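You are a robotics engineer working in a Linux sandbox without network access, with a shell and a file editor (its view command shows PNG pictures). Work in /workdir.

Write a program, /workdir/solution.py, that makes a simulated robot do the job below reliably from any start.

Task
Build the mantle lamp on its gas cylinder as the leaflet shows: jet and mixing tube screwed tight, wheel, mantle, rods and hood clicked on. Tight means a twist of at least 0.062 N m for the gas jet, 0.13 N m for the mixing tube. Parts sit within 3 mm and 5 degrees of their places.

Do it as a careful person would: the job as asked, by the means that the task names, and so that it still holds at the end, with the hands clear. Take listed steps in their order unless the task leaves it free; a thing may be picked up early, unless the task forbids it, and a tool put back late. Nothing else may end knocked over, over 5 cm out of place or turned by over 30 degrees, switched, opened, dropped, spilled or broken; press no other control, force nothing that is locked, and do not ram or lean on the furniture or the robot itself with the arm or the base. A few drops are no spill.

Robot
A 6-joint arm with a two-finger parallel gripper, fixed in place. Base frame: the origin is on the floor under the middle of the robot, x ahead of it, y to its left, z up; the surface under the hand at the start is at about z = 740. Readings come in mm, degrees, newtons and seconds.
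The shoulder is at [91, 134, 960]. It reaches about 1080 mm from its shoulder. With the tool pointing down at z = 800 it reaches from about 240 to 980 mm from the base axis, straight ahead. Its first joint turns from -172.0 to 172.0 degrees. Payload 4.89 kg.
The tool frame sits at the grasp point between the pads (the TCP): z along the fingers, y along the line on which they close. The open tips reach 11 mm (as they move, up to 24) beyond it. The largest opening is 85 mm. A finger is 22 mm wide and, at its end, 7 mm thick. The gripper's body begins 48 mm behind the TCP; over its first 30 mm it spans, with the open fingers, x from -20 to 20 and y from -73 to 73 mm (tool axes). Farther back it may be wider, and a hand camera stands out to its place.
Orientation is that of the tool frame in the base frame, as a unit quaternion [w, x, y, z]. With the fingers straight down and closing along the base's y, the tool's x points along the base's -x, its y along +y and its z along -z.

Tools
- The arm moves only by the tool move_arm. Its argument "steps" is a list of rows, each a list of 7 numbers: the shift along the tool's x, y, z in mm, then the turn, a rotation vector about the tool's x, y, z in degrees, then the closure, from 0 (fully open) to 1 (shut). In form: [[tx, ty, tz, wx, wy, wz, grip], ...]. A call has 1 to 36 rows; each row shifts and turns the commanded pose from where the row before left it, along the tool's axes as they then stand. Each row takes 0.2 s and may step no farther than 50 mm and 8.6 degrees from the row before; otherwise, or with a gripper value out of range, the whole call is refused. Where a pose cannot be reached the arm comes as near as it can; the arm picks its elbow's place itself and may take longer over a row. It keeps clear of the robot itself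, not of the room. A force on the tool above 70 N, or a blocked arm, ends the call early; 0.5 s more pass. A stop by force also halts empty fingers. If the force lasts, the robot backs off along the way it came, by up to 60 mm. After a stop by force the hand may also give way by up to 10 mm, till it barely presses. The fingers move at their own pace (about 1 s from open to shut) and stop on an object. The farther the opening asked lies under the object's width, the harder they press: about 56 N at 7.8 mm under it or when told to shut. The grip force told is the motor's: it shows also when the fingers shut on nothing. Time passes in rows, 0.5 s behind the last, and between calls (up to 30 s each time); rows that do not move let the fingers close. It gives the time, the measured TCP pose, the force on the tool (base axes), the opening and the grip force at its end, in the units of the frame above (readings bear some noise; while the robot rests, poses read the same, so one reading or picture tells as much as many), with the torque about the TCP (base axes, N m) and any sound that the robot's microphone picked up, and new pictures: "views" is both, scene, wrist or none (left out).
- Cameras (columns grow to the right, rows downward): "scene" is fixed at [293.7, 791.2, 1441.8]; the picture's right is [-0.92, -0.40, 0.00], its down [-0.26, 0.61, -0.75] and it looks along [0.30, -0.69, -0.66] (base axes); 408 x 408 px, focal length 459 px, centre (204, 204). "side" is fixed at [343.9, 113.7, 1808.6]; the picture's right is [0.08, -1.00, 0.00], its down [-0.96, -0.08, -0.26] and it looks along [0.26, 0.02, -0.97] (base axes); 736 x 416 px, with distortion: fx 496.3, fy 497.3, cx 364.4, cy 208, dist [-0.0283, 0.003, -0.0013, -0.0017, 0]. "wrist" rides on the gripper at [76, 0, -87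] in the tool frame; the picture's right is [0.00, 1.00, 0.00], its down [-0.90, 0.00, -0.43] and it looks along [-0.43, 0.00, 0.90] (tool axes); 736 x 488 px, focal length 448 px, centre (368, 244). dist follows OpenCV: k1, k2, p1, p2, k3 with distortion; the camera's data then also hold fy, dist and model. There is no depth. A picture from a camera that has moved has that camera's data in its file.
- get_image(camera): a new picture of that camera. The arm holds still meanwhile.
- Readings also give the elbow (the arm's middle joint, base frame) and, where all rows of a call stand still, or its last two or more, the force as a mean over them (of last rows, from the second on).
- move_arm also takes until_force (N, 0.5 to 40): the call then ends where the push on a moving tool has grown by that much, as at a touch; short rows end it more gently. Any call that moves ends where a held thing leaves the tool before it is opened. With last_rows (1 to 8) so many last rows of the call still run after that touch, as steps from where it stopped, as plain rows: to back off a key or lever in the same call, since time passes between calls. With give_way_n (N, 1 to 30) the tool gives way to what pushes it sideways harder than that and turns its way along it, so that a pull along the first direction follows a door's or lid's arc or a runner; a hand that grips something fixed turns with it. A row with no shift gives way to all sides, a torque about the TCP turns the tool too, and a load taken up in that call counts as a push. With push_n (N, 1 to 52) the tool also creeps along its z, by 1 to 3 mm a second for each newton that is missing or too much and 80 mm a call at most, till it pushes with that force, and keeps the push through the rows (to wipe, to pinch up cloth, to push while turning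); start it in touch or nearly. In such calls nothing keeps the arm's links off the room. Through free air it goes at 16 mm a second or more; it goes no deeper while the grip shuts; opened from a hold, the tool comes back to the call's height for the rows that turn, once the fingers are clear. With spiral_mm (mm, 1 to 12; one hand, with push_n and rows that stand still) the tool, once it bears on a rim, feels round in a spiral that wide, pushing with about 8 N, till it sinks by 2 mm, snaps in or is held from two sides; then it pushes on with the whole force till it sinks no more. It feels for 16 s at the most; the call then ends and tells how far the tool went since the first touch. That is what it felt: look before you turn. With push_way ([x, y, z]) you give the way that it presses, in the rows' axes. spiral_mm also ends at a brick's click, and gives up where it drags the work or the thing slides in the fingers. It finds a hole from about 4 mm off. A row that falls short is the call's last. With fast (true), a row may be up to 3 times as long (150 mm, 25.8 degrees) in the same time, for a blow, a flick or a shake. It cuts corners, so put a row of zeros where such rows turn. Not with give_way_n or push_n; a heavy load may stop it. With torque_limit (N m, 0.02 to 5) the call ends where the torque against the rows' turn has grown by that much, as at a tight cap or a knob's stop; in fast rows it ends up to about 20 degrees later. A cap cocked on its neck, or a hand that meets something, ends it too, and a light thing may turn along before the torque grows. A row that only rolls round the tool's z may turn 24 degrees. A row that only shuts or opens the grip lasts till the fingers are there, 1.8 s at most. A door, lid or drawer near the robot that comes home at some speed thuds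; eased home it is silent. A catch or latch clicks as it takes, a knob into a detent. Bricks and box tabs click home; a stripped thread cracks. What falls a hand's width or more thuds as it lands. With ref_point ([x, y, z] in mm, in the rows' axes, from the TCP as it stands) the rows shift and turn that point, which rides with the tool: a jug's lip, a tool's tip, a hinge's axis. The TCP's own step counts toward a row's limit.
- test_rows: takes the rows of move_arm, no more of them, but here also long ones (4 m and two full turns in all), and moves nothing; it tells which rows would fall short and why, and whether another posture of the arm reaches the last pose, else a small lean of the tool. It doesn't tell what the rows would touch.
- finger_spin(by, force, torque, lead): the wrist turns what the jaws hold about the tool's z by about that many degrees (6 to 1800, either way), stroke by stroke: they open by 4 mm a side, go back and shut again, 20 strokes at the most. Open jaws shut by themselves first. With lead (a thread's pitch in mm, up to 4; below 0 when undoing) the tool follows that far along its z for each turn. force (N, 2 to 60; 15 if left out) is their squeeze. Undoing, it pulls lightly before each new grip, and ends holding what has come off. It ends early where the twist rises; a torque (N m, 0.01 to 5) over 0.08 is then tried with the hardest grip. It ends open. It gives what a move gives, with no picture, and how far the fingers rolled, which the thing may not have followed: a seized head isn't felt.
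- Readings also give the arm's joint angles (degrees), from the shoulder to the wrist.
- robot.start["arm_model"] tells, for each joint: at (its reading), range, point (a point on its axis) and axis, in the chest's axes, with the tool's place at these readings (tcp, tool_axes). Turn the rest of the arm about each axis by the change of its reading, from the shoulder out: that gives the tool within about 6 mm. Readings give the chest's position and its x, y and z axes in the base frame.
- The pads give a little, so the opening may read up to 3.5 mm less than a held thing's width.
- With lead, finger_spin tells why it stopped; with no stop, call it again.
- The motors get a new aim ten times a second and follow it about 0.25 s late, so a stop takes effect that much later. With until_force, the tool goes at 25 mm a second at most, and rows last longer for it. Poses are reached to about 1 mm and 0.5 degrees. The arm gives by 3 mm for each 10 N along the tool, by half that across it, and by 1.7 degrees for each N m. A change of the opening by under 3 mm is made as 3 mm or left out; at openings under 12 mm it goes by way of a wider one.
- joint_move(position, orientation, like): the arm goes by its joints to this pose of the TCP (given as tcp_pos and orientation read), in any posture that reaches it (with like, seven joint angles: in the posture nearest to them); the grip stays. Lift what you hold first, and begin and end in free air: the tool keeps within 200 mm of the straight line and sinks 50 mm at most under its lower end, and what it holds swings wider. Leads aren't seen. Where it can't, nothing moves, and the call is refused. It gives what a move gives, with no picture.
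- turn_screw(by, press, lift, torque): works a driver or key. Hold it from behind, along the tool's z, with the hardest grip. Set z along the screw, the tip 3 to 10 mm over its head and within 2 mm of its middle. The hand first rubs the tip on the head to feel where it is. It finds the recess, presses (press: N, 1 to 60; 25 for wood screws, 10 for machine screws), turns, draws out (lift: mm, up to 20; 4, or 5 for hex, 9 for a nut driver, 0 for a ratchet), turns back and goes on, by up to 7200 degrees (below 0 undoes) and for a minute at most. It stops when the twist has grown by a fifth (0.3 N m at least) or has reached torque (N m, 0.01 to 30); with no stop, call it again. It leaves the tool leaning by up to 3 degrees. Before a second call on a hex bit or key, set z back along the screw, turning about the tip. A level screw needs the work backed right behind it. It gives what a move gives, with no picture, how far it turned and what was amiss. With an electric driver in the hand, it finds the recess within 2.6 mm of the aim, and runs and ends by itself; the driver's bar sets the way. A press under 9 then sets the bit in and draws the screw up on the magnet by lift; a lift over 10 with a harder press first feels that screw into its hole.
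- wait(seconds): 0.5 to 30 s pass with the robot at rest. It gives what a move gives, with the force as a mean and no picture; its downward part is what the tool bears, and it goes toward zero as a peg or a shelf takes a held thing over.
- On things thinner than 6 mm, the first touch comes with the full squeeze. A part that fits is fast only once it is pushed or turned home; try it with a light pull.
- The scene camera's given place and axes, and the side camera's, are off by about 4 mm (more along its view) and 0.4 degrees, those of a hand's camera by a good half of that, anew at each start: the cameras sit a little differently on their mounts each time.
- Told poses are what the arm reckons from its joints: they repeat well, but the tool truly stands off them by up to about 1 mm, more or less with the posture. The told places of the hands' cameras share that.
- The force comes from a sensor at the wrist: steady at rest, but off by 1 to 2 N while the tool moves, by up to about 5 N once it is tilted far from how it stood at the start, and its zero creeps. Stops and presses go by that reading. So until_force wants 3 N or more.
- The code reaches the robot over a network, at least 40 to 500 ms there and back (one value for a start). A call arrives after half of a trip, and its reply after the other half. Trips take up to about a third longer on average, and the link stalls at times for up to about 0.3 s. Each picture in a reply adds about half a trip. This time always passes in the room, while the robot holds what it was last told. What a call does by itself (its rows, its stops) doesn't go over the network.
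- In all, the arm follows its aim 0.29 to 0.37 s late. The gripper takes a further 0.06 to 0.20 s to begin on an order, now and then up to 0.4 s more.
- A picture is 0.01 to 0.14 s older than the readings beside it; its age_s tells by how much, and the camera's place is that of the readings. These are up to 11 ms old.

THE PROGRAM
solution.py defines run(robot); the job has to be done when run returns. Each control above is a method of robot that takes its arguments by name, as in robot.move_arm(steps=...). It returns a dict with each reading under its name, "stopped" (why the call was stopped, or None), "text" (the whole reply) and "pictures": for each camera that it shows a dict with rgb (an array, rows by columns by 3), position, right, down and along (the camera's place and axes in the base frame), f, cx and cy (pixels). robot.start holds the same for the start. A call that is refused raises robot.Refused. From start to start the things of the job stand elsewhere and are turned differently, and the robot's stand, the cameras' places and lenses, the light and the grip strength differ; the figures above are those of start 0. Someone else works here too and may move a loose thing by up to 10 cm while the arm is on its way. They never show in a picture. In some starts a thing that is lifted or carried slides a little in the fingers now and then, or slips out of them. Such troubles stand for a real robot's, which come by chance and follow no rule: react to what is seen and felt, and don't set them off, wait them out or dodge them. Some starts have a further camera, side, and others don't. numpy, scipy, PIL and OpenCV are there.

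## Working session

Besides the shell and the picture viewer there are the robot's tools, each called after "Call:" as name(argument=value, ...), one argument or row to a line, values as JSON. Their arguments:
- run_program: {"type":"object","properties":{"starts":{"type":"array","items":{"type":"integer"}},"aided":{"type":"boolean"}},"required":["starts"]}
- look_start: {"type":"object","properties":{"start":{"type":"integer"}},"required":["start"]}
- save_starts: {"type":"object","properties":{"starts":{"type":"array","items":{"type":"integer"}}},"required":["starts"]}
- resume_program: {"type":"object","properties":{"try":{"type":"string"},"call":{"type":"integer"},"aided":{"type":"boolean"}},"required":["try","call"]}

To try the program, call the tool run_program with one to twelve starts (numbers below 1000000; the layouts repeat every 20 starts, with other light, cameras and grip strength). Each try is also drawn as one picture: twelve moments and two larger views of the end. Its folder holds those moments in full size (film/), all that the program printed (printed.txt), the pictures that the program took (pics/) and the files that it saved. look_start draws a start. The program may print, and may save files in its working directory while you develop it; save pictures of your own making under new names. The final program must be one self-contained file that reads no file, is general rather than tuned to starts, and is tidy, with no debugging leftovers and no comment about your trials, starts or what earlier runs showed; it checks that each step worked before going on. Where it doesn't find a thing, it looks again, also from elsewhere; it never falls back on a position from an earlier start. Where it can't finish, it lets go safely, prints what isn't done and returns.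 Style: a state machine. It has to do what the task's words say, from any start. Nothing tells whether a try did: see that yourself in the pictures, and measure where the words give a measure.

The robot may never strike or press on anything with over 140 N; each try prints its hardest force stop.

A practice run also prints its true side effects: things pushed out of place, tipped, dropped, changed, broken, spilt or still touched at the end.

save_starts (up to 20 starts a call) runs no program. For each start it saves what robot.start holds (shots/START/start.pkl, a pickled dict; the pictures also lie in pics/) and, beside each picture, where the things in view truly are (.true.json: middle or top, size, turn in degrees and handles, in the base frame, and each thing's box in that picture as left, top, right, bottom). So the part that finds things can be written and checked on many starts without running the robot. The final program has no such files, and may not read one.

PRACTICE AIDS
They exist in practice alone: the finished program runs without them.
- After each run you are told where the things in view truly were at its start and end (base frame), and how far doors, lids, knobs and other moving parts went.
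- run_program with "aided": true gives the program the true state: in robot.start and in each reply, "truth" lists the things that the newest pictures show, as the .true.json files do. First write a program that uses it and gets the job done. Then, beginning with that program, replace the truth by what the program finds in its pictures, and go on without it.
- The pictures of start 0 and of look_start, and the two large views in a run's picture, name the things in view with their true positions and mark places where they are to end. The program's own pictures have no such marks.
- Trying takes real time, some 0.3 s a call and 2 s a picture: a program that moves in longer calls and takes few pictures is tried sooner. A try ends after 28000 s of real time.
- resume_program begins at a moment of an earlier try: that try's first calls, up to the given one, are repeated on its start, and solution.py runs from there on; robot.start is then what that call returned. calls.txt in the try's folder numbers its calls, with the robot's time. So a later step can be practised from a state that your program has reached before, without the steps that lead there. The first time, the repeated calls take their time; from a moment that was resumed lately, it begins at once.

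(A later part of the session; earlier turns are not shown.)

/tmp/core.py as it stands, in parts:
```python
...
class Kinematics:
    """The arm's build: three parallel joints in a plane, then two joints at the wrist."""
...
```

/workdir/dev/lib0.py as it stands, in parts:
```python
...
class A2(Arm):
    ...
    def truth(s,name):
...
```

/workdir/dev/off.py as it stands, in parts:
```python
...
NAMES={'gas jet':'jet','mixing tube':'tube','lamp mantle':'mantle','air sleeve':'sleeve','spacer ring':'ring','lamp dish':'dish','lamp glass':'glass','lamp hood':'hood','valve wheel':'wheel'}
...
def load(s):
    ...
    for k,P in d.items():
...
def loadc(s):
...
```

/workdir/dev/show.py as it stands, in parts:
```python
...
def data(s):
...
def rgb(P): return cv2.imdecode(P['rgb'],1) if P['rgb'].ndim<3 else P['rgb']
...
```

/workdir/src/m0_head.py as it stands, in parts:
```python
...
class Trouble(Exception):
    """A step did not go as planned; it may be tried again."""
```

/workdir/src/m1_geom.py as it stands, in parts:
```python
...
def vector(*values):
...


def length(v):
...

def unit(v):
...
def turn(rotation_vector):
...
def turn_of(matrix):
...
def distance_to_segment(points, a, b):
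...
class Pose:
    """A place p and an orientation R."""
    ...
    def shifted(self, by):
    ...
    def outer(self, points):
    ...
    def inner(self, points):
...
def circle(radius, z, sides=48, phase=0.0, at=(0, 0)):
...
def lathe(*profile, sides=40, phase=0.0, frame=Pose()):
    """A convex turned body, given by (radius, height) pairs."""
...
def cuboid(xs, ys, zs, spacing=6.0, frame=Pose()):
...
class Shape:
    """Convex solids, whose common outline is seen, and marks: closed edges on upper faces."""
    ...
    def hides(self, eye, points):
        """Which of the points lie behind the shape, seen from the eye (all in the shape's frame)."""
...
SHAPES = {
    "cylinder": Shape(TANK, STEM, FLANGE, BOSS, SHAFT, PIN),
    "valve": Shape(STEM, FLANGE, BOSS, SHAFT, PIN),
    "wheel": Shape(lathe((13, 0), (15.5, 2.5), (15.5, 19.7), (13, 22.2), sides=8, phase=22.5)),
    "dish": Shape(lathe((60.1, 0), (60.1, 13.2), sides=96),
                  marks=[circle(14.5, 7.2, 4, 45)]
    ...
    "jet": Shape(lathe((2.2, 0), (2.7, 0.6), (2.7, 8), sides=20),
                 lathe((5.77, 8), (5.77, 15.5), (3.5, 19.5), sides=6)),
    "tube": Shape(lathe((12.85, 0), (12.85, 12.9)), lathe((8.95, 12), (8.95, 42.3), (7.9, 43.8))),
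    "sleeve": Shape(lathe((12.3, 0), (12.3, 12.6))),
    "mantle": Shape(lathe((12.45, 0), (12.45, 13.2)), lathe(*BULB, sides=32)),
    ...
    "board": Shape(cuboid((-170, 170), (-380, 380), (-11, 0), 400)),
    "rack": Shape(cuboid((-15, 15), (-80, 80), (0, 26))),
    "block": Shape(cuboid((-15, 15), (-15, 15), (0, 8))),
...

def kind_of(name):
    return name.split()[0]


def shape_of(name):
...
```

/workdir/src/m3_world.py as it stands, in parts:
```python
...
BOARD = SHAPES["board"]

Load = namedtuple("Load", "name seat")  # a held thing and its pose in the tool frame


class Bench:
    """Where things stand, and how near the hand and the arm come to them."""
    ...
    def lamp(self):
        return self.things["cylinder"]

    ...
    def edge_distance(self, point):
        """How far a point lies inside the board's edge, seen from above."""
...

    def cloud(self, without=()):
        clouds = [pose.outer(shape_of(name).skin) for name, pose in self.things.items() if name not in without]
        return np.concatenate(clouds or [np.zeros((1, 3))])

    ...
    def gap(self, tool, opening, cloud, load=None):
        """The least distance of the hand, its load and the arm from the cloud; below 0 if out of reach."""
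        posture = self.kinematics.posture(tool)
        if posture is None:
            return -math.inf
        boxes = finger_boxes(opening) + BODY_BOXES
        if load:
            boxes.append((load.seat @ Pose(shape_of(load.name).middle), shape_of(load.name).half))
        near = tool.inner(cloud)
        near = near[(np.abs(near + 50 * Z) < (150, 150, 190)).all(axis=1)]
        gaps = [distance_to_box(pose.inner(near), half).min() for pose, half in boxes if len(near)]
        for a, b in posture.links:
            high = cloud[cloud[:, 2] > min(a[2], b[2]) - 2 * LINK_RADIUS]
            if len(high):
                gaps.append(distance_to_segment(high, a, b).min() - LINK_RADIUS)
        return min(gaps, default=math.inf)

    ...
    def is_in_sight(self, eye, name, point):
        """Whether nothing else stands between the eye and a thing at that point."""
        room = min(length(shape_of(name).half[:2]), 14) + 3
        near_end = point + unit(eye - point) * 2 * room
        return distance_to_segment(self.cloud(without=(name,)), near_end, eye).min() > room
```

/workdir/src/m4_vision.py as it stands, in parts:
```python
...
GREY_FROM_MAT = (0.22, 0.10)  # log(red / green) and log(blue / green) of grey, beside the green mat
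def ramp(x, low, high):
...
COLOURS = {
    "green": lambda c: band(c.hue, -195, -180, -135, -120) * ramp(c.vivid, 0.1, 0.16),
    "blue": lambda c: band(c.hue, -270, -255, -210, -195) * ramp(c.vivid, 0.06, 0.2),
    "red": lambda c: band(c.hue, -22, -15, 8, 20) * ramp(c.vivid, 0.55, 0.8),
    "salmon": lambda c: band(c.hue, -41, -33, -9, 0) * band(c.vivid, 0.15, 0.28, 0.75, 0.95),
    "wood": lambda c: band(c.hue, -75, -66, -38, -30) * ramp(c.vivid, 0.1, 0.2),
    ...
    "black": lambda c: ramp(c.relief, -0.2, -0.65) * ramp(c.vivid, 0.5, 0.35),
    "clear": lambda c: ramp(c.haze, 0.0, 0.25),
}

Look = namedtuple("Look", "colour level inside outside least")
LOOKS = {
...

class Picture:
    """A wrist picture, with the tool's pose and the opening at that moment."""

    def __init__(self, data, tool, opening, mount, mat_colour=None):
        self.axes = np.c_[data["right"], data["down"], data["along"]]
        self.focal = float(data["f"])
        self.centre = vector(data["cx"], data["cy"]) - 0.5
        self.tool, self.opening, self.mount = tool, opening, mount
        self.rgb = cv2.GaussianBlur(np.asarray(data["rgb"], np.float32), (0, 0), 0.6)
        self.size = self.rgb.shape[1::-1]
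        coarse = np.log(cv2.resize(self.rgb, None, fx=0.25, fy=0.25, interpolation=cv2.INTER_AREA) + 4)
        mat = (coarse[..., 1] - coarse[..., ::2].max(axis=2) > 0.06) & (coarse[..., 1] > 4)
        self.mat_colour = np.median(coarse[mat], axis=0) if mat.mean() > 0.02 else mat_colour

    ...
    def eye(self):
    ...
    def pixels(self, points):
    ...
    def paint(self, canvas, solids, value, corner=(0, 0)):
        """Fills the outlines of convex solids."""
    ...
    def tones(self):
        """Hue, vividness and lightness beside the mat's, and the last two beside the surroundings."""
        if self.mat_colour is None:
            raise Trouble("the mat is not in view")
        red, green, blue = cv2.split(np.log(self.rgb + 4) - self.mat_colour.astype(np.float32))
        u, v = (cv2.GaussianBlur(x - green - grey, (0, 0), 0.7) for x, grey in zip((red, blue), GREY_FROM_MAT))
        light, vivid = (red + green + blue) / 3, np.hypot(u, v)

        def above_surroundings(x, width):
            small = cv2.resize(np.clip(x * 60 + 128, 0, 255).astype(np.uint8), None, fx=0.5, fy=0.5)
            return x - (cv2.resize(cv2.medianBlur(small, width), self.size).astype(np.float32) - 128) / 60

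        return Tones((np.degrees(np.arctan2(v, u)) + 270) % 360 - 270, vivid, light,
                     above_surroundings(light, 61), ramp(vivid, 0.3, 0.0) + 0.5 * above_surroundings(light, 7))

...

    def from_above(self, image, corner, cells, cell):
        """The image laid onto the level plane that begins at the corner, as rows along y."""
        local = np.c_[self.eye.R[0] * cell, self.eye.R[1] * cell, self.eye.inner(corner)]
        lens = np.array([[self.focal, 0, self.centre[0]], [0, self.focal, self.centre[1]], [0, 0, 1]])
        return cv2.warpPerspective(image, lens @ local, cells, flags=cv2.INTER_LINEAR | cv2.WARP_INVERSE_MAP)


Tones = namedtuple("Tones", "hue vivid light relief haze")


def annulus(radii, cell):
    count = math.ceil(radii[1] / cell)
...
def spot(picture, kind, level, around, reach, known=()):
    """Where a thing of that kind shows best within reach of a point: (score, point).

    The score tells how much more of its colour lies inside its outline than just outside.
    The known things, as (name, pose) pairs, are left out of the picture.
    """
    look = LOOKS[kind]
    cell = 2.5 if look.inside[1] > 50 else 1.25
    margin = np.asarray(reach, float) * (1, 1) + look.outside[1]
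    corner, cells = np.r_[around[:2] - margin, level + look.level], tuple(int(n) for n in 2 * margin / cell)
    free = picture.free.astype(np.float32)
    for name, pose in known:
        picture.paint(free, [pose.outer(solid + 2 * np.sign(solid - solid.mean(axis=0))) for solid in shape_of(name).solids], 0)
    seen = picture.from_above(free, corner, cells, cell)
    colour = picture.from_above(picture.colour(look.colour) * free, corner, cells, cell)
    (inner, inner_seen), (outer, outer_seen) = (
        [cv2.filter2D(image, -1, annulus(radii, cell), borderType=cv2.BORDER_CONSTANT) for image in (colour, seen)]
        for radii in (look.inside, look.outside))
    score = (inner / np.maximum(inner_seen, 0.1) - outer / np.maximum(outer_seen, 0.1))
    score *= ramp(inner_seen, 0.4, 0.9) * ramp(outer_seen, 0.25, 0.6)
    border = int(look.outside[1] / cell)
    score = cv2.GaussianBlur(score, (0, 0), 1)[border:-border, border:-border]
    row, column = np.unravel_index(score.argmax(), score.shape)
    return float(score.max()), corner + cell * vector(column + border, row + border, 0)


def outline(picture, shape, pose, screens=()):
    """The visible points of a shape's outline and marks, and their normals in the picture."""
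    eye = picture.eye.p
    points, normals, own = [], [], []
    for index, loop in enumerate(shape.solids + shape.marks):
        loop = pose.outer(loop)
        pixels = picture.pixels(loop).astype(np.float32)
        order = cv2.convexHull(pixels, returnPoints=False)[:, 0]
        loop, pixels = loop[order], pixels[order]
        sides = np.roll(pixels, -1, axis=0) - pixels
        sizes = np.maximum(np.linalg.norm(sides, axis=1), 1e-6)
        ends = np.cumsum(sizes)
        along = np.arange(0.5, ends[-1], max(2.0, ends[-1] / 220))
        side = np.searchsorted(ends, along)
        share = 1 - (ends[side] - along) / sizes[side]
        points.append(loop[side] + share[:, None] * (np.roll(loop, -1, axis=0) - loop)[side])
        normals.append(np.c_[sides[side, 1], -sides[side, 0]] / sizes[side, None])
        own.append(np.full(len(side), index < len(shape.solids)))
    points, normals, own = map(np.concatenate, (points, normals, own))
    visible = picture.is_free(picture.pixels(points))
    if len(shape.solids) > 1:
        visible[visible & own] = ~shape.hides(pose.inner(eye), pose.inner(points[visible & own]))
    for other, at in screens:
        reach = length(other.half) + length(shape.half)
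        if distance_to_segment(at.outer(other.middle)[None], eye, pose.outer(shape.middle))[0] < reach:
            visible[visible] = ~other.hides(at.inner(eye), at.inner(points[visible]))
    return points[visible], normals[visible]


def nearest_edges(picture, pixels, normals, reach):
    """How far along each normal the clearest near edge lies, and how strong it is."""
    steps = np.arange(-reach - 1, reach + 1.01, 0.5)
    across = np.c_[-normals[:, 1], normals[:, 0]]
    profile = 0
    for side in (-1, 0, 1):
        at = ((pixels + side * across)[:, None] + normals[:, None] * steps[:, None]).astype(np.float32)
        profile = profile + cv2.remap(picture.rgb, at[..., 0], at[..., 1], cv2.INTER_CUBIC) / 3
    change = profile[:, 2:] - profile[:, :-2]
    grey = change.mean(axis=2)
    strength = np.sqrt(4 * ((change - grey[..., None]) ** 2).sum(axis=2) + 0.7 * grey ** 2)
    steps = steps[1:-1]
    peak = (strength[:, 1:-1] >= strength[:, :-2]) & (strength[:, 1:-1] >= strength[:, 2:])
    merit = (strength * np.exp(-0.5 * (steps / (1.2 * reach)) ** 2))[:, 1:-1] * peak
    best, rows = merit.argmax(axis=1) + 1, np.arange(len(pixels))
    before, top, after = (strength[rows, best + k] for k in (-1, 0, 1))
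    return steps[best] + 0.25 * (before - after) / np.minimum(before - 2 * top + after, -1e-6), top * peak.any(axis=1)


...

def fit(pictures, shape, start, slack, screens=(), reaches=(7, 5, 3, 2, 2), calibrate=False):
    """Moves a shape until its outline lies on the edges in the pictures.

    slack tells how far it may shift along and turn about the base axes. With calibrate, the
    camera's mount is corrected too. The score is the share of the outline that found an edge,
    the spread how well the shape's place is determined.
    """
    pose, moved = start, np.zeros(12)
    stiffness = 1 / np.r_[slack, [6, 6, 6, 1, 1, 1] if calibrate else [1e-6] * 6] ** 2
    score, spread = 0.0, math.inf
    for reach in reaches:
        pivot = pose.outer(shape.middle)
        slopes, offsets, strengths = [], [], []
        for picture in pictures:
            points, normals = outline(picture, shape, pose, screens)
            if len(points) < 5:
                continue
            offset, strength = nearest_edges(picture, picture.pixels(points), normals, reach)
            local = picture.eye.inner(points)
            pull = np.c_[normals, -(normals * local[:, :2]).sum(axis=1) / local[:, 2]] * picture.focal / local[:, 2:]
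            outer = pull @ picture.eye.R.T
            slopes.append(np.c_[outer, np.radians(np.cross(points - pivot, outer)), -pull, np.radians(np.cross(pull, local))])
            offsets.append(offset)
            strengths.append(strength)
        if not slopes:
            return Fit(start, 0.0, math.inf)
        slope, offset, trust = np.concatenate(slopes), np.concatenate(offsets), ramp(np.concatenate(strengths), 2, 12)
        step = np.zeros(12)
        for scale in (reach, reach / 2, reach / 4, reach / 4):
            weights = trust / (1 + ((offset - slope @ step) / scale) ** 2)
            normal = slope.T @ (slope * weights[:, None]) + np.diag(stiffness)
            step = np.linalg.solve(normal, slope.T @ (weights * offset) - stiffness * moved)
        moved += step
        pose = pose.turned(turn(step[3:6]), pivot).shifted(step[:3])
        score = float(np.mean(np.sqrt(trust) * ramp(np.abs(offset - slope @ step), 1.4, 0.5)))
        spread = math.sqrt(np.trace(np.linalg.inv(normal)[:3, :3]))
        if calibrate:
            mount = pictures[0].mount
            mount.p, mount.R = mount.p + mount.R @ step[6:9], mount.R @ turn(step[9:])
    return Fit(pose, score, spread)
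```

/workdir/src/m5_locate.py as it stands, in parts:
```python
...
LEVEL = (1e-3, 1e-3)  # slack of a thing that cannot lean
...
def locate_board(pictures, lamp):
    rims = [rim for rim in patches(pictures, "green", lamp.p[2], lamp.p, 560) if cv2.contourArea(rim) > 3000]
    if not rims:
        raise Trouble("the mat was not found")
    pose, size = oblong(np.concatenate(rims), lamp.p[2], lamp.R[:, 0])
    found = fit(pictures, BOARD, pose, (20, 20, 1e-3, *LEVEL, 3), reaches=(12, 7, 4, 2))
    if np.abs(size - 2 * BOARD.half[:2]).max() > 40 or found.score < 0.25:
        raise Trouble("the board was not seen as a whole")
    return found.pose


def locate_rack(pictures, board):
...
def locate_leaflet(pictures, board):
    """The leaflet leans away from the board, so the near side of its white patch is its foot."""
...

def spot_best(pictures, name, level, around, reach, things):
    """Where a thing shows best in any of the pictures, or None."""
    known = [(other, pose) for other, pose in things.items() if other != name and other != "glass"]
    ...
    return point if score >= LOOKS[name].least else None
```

View /workdir/view/b.png

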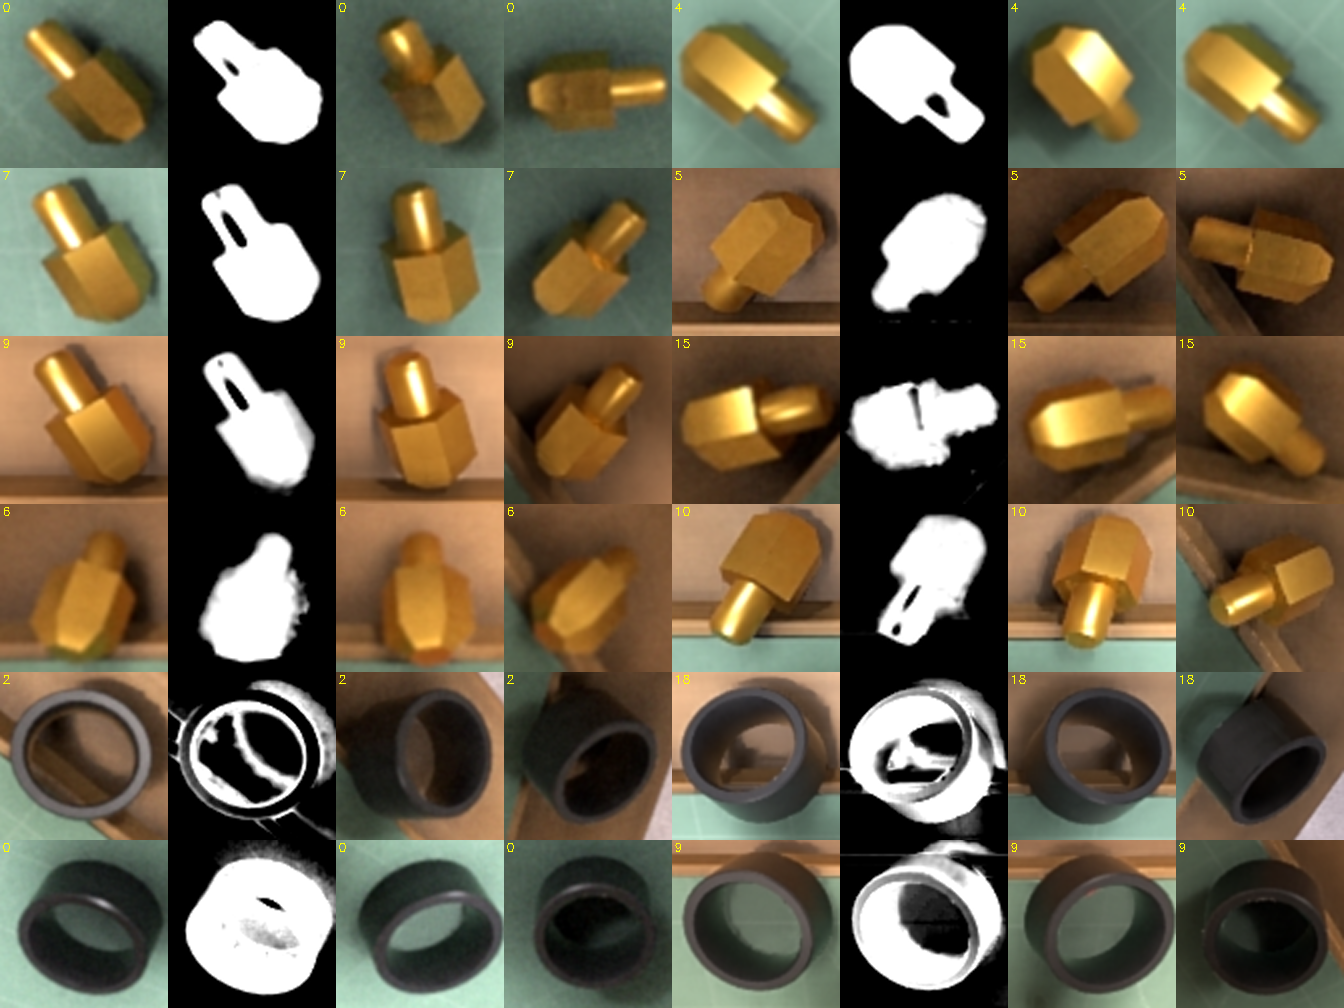

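```bash
cd /workdir/src
python - <<'EOF'
s=open('m1_geom.py').read()
s=s.replace("(3.5, 19.5), sides=6))","(3.5, 19.5), sides=6, phase=30))")
s=s.replace('''"sleeve": Shape(lathe((12.3, 0), (12.3, 12.6))),''','''"sleeve": Shape(lathe((12.3, 0), (12.3, 12.6)), marks=[circle(10, 12.6)]),''')
s=s.replace('''    "rack": Shape(cuboid((-15, 15), (-80, 80), (0, 26))),''','''    "mat": Shape(cuboid((-167.4, 167.4), (-377.4, 377.4), (-0.2, 0), 400)),
    "rack": Shape(cuboid((-15, 15), (-78, 78), (0, 26))),''')
s=s[:s.index("def kind_of")]+'''class Thing:
    """A shape at a pose."""

    def __init__(self, shape, pose):
        self.shape, self.pose = shape, pose
        self.middle = pose.outer(shape.middle)
        self.radius = length(shape.half)

    @cached_property
    def skin(self):
        return self.pose.outer(self.shape.skin)


def kind_of(name):
    return name.split()[0]


'''
open('m1_geom.py','w').write(s)

s=open('m3_world.py').read()
s=s.replace('return self.things["cylinder"]','return self.things["cylinder"].pose')
s=s.replace("[pose.outer(shape_of(name).skin) for name, pose in self.things.items() if name not in without]","[thing.skin for name, thing in self.things.items() if name not in without]")
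s=s.replace("load.seat @ Pose(shape_of(load.name).middle), shape_of(load.name).half","load.pose @ Pose(load.shape.middle), load.shape.half")
s=s.replace('Load = namedtuple("Load", "name seat")  # a held thing and its pose in the tool frame\n\n','')
s=s.replace("length(shape_of(name).half[:2])","length(SHAPES[kind_of(name)].half[:2])")
s=s.replace('''    def cloud(''','''    def put(self, name, pose):
        self.things[name] = Thing(SHAPES[kind_of(name)], pose)

    def put_roughly(self, name, point):
        """Enters a thing whose turn is not known as an upright drum around it."""
        radius, height = LOOKS[name].bulk
        self.things[name] = Thing(Shape(lathe((radius, 0), (radius, height))), Pose((*point[:2], self.board.p[2])))

    def screens(self, name):
        """What may hide a part of the thing."""
        others = [thing for other, thing in self.things.items() if other not in (name, "glass")]
        return others + [Thing(BOARD, self.board.shifted(-Z))]

    def cloud(''')
open('m3_world.py','w').write(s)

s=open('m4_vision.py').read()
a=s.index("Look = namedtuple"); b=s.index("class Picture")
s=s[:a]+'''Tones = namedtuple("Tones", "hue vivid light relief ridge")

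# How a thing shows from above: its colour at a level over the mat, in a ring inside its outline
# and not in a ring outside; the least score for that; a drum (radius, height) that holds it
# however it lies; and the tilts of its axis at which it can rest.
Look = namedtuple("Look", "colour level inside outside least bulk rests")
LOOKS = {
    "cylinder": Look("blue", 60, (40, 70), (100, 115), 0.55, (90, 150), (0,)),
    "hood": Look("blue", 12, (20, 54), (70, 80), 0.7, (65, 42), (0,)),
    "dish": Look("grey", 8, (18, 55), (66, 74), 0.6, (63, 14), (0,)),
    "block": Look("wood", 8, (5, 13), (24, 29), 0.5, (23, 8), (0,)),
    "wheel": Look("red", 16, (0, 11), (24, 32), 0.5, (21, 30), (90, 0)),
    "ring": Look("salmon", 8, (8, 13), (20, 26), 0.5, (18, 10), (0, 90)),
    "tube": Look("brass", 14, (0, 12), (29, 37), 0.55, (29, 44), (98.3, 0, 180)),
    "jet": Look("brass", 2, (0, 5), (14, 22), 0.5, (13, 12), (90,)),
    "mantle": Look("white", 12, (0, 13), (27, 35), 0.6, (26, 30), (86.7, 0)),
    "sleeve": Look("black", 6, (0, 12), (19, 26), 0.4, (17, 18), (0, 90)),
    "glass": Look("clear", 96, (40, 41), (45, 49), 0.45, (44, 96), (0,)),
}


'''+s[b:]
s=s.replace('\n\nTones = namedtuple("Tones", "hue vivid light relief haze")\n','')
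s=s.replace('''"clear": lambda c: ramp(c.haze, 0.0, 0.25),''','''"clear": lambda c: ramp(c.ridge, 0.01, 0.06),''')
a=s.index('''        """Hue, vividness'''); b=s.index("    def from_above")
s=s[:a]+'''        """Hue, vividness and lightness beside the mat's; lightness beside the surroundings; pale lines."""
        if self.mat_colour is None:
            raise Trouble("the mat is not in view")
        red, green, blue = cv2.split(np.log(self.rgb + 4) - self.mat_colour.astype(np.float32))
        u, v = (cv2.GaussianBlur(x - green - grey, (0, 0), 0.7) for x, grey in zip((red, blue), GREY_FROM_MAT))
        light, vivid = (red + green + blue) / 3, np.hypot(u, v)
        small = cv2.resize(np.clip(light * 60 + 128, 0, 255).astype(np.uint8), None, fx=0.5, fy=0.5)
        surroundings = (cv2.resize(cv2.medianBlur(small, 61), self.size).astype(np.float32) - 128) / 60
        pale = cv2.GaussianBlur(0.3 * light - vivid, (0, 0), 0.6)
        ridge = cv2.morphologyEx(pale, cv2.MORPH_TOPHAT, cv2.getStructuringElement(cv2.MORPH_ELLIPSE, (15, 15)))
        return Tones((np.degrees(np.arctan2(v, u)) + 270) % 360 - 270, vivid, light, light - surroundings, ridge)

    def colour(self, name):
        """From 0 to 1, how much each pixel has that colour."""
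        if name not in self.colours:
            self.colours[name] = COLOURS[name](self.tones).astype(np.float32)
        return self.colours[name]

'''+s[b:]
s=s.replace("        self.size = self.rgb.shape[1::-1]\n","        self.size = self.rgb.shape[1::-1]\n        self.colours = {}\n")
s=s.replace("The known things, as (name, pose) pairs, are left","The known things are left")
s=s.replace('''    for name, pose in known:
        picture.paint(free, [pose.outer(solid + 2 * np.sign(solid - solid.mean(axis=0))) for solid in shape_of(name).solids], 0)
''','''    for thing in known:
        picture.paint(free, [thing.pose.outer(s + 2 * np.sign(s - s.mean(axis=0))) for s in thing.shape.solids], 0)
''')
s=s.replace('''    return float(score.max()), corner + cell * vector(column + border, row + border, 0)
''','''    _, labels = cv2.connectedComponents((score >= score.max() - 0.1 * abs(score.max())).astype(np.uint8))
    row, column = np.argwhere(labels == labels[row, column]).mean(axis=0)
    return float(score.max()), corner + cell * vector(column + border, row + border, 0)
''')
s=s.replace('''    for other, at in screens:
        reach = length(other.half) + length(shape.half)
        if distance_to_segment(at.outer(other.middle)[None], eye, pose.outer(shape.middle))[0] < reach:
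            visible[visible] = ~other.hides(at.inner(eye), at.inner(points[visible]))
''','''    for other in screens:
        if distance_to_segment(other.middle[None], eye, points.mean(axis=0))[0] < other.radius + length(shape.half):
            visible[visible] = ~other.shape.hides(other.pose.inner(eye), other.pose.inner(points[visible]))
''')
s=s.replace('''    return steps[best] + 0.25 * (before - after) / np.minimum(before - 2 * top + after, -1e-6), top * peak.any(axis=1)
''','''    offsets = steps[best] + 0.25 * (before - after) / np.minimum(before - 2 * top + after, -1e-6)
    return np.clip(offsets, -reach, reach), ramp(top, 2, 12) * peak.any(axis=1)


def colour_borders(image, pixels, normals, reach):
    """How far along each normal a colour ends, and how clearly."""
    steps = np.arange(-reach - 3, reach + 3.01)
    at = (pixels[:, None] + normals[:, None] * steps[:, None]).astype(np.float32)
    total = np.cumsum(cv2.remap(image, at[..., 0], at[..., 1], cv2.INTER_LINEAR) - 0.5, axis=1)
    best, rows = total[:, 3:-3].argmax(axis=1) + 3, np.arange(len(pixels))
    drop = (2 * total[rows, best] - total[rows, best - 3] - total[rows, best + 3]) / 3
    return steps[best] + 0.5, ramp(drop, 0.1, 0.6)
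''')
s=s.replace("and how strong it is.","and how clearly.")
s=s.replace("reaches=(7, 5, 3, 2, 2), calibrate=False):","reaches=(7, 5, 3, 2, 2), colour=None, calibrate=False):")
s=s.replace("lies on the edges in the pictures.","lies on the edges in the pictures, or on a colour's border.")
s=s.replace('''            offset, strength = nearest_edges(picture, picture.pixels(points), normals, reach)
''','''            if colour:
                offset, clarity = colour_borders(picture.colour(colour), picture.pixels(points), normals, reach)
            else:
                offset, clarity = nearest_edges(picture, picture.pixels(points), normals, reach)
''').replace("strengths.append(strength)","clarities.append(clarity)").replace("slopes, offsets, strengths","slopes, offsets, clarities")
s=s.replace("np.concatenate(slopes), np.concatenate(offsets), ramp(np.concatenate(strengths), 2, 12)","map(np.concatenate, (slopes, offsets, clarities))")
s=s.replace("ramp(np.abs(offset - slope @ step), 1.4, 0.5)","ramp(np.abs(offset - slope @ step), 3.5 if colour else 1.4, 0.5)")
open('m4_vision.py','w').write(s)

s=open('m5_locate.py').read()
s=s.replace('''found = fit(pictures, BOARD, pose, (20, 20, 1e-3, *LEVEL, 3), reaches=(12, 7, 4, 2))''','''found = fit(pictures, SHAPES["mat"], pose, (20, 20, 1e-3, *LEVEL, 3), reaches=(12, 7, 4), colour="green")''')
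s=s[:s.index("def spot_best")]+'''def masking_things(bench, name):
    """The known things that could be taken for this one."""
    return [thing for other, thing in bench.things.items() if other not in (name, "glass")
            and (thing.radius > 55 or other in LOOKS and LOOKS[other].colour == LOOKS[name].colour)]


def sightings(pictures, bench, name, around, reach):
    """(score, point, picture) for each picture that shows the thing, the best first."""
    known = masking_things(bench, name)
    found = [(*spot(picture, name, bench.board.p[2], around, reach, known), picture) for picture in pictures]
    return sorted((f for f in found if f[0] >= LOOKS[name].least), key=lambda f: -f[0])


def meeting_point(found):
    """Where the lines of sight to a thing meet."""
    normal, target = 0.01 * np.eye(3), 0.01 * found[0][1]
    for _, point, picture in found:
        if length(point - found[0][1]) < 30:
            sight = unit(point - picture.eye.p)
            across = np.eye(3) - np.outer(sight, sight)
            normal, target = normal + across, target + across @ point
    return np.linalg.solve(normal, target)


def resting(shape, point, ground, rotation):
    """The pose of a shape that rests on level ground, with its middle over the point."""
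    lowest = ((shape.corners - shape.middle) @ rotation.T)[:, 2].min()
    return Pose(vector(*point[:2], ground - lowest) - rotation @ shape.middle, rotation)


RESTING_SLACK = (15, 15, 0.3, *LEVEL, 40)
FREE_SLACK = (15, 15, 10, 25, 25, 40)


def guesses(bench, name, point):
    """The ways in which a thing may lie there: at rest, or tipped over the board's edge."""
    shape, look = SHAPES[name], LOOKS[name]
    turns = [turn(yaw * Z) @ turn(tilt * Y) for tilt in look.rests
             for yaw in (range(0, 90, 15) if name == "dish" else range(0, 360, 30) if tilt % 180 else (0,))]
    inside = bench.edge_distance(point)
    grounds = [bench.board.p[2]] * (inside > -6) + [bench.board.p[2] - BOARD.height] * (inside < 0)
    found = [(resting(shape, point, ground, rotation), RESTING_SLACK) for ground in grounds for rotation in turns]
    if -length(shape.half) < inside < 0.5 * length(shape.half) + 4 and name != "glass":
        inward = unit(vector(*(bench.edge_distance(point + step) - inside for step in (X, Y)), 0))
        middle = vector(*point[:2], bench.board.p[2] - 5 + shape.half.min())
        for lean in (12,) if shape.half[0] > 30 else (22, 48):
            for rotation in turns:
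                tipped = turn(lean * np.cross(inward, Z)) @ rotation
                found.append((Pose(middle - tipped @ shape.middle, tipped), FREE_SLACK))
    return found


Located = namedtuple("Located", "pose score slack")


def locate(pictures, bench, name, around, reach=45):
    """The pose of a loose thing near a point, or None if the pictures don't show it there."""
    found = sightings(pictures, bench, name, around, reach)
    if not found:
        return None
    shape, screens = SHAPES[name], bench.screens(name)
    rough = []
    for pose, slack in guesses(bench, name, meeting_point(found)):
        if name == "glass":
            rough.append(Located(pose, 0.0, slack))
        else:
            result = fit(pictures, shape, pose, slack, screens, (16, 10, 6, 4), LOOKS[name].colour)
            rough.append(Located(result.pose, result.score + 0.04 * (slack is RESTING_SLACK), slack))
    fine = []
    for guess in sorted(rough, key=lambda guess: -guess.score)[:8]:
        result = fit(pictures, shape, guess.pose, guess.slack, screens, (3, 2, 2) if name == "glass" else (6, 4, 3, 2, 2))
        fine.append((result.score + 0.5 * guess.score, Located(result.pose, result.score, guess.slack)))
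    return max(fine, key=lambda entry: entry[0])[1]


'''
open('m5_locate.py','w').write(s)
EOF
cd ../dev; cat >> off.py <<'EOF'
def make_bench(d,pics,lamp):
    b=Bench(Kinematics(d['start'])); sv=[p for k,p in pics.items() if k.startswith('survey')]
    b.put('cylinder',lamp); b.board=locate_board(sv,lamp); b.put('rack',locate_rack(sv,b.board)); leaf=locate_leaflet(sv,b.board)
    if leaf: b.put('leaflet',leaf)
    b.log={}
    for n in list(LOOKS)[1:]:
        f=sightings(sv,b,n,b.board.p,(240,470)); b.log[n]=f
        if f: b.put_roughly(n,f[0][1])
    return b
def cached_bench(s,d,pics,lamp):
    f=f'/workdir/dev/cache/b{s}.pkl'; b=Bench(Kinematics(d['start'])); c=pickle.load(open(f,'rb')); b.board=Pose(*c.pop('board'))
    for n,(p,R) in c.items():
        if n in LOOKS and n!='cylinder': b.put_roughly(n,p)
        else: b.put(n,Pose(p,R))
    return b
EOF
mkdir -p cache; cat > v2.py <<'EOF'
from off import *
st={n:[] for n in list(LOOKS)[1:]}
for s in range(20):
    d,pics,lamp=loadc(s); b=make_bench(d,pics,lamp); msg=''
    for n,f in b.log.items():
        if not f: msg+=' NONE '+n; continue
        sc,p,pic=f[0]
        tr=np.array(pic.truth[n]['centre']) if n in pic.truth else (d['L']+(-140,-135,0) if n=='block' else np.array([v for kk,v in d['truth'].items() if NAMES.get(kk)==n][0]['centre']))
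        e=length((p-tr)[:2]); false=max([r[0] for r in f if length((r[1]-tr)[:2])>25]+[0]); st[n].append((sc,e,false))
        if e>9: msg+=f' BAD {n} {sc:.2f} {(p-d["L"])[:2]} vs {(tr-d["L"])[:2]}'
        if false: msg+=f' false {n} '+str([(r[1]-d['L'])[:2].round() for r in f if r[0]==false][0])
    pickle.dump(dict({n:(t.pose.p,t.pose.R) for n,t in b.things.items()},board=(b.board.p,b.board.R)),open(f'cache/b{s}.pkl','wb'))
    f=lambda P:str((P.p-lamp.p)[:2].round(1))+'%.1f'%turn_of(P.R)[2] if P else None
    print(s,f(b.board),f(b.things['rack'].pose),msg)
for n in st:
    a=np.array(st[n]); print(n,'score min/med',a[:,0].min().round(2),np.median(a[:,0]).round(2),'err max',a[:,1].max().round(),'false',np.sort(a[:,2])[-4:])
EOF
python v2.py
```

```text
0 [-54.9  -0.9]0.1 [-125.2  239.8]-0.0  false block [-237.  -10.] BAD tube 0.91 [-141.65  -17.61] vs [-144.  -28.] false mantle [-263.  175.] false sleeve [57. 65.]
1 [-54.9   0.4]-0.0 [-124.8  240.2]0.0  false block [-240.    6.] false mantle [ -47. -131.] false sleeve [45. 74.]
2 [-54.2  -0.5]-0.0 [-124.1  240.1]-0.1  false block [-235.  -71.] false mantle [-265.  -25.] false sleeve [49. 72.]
3 [-54.2   0.3]-0.1 [-123.6  239.7]-0.2  false block [-240.   11.] false mantle [-265.  -32.] false sleeve [50. 70.]
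4 [-55.2  -0.2]-0.1 [-124.7  240.7]-0.1  false block [-235.   -8.] false mantle [-260.  174.] false sleeve [57. 65.]
5 [-55.  -0.]0.1 [-124.9  240.4]0.0  false block [-235.    1.] false mantle [-264.  248.] false sleeve [47. 73.]
6 [-54.6   0.2]-0.0 [-124.5  240.3]-0.1  false block [-236.    1.] false sleeve [44. 74.]
7 [-55.   0.]0.0 [-125.2  240.8]-0.0  false block [-235.    0.] false sleeve [50. 70.]
8 [-54.9  -0.7]-0.1 [-124.2  239.6]-0.1  false block [-240.    9.] false sleeve [176.  16.]
9 [-54.6  -0.6]-0.0 [-124.5  240.1]0.0  false block [-237.   -4.] false mantle [-264.  232.] false sleeve [42. 75.]
10 [-55.3  -0.5]-0.1 [-125.   239.8]-0.1  false block [-237.   -7.] false mantle [172.  41.] false sleeve [182.  60.]
11 [-54.7  -0.7]-0.0 [-124.7  239.9]0.0  false block [-239.    5.] BAD tube 0.92 [-140.38  -40.63] vs [-144.  -30.] false mantle [ -82. -163.] false sleeve [46. 73.]
12 [-54.9  -0.8]-0.1 [-124.   239.8]-0.6  false block [-236.   -4.] false mantle [-265. -129.] false sleeve [52. 68.]
13 [-54.9  -0.8]0.0 [-124.7  239.9]-0.1  false block [-235.   -6.] false mantle [-262.  169.] false sleeve [  91. -287.]
14 [-55.1  -0.4]-0.0 [-124.7  240. ]-0.1  false block [-236.   -2.] false mantle [-263.  230.] false sleeve [47. 71.]
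15 [-54.6  -1. ]0.0 [-124.5  239.4]-0.1  false block [-235.    5.] false sleeve [43. 75.]
16 [-54.2  -0.5]-0.0 [-123.8  240. ]-0.2  false block [-236.   -6.] false mantle [-266.  161.] false sleeve [179.  61.]
17 [-54.5  -0.4]-0.0 [-124.3  240. ]-0.1  false block [-236.    9.] false mantle [-271.   40.] false sleeve [44. 74.]
18 [-54.7  -0.5]-0.0 [-124.5  239.9]-0.1  false block [-236.   -7.] false mantle [-262.  225.] false sleeve [52. 68.]
19 [-54.7  -0.3]0.1 [-125.   240.3]0.0  false block [-235.   -9.] false mantle [-264.  163.] false sleeve [50. 71.]
hood score min/med 0.96 1.0 err max 8.0 false [0. 0. 0. 0.]
dish score min/med 0.86 0.97 err max 6.0 false [0. 0. 0. 0.]
block score min/med 0.92 1.0 err max 2.0 false [0.75 0.75 0.75 0.75]
wheel score min/med 0.96 0.97 err max 2.0 false [0. 0. 0. 0.]
ring score min/med 0.99 0.99 err max 2.0 false [0. 0. 0. 0.]
tube score min/med 0.83 0.91 err max 11.0 false [0. 0. 0. 0.]
jet score min/med 0.83 0.92 err max 6.0 false [0. 0. 0. 0.]
mantle score min/med 0.93 0.95 err max 6.0 false [0.72 0.75 0.77 0.85]
sleeve score min/med 0.71 0.84 err max 5.0 false [0.53 0.53 0.54 0.54]
glass score min/med 0.46 0.74 err max 2.0 false [0. 0. 0. 0.]
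```

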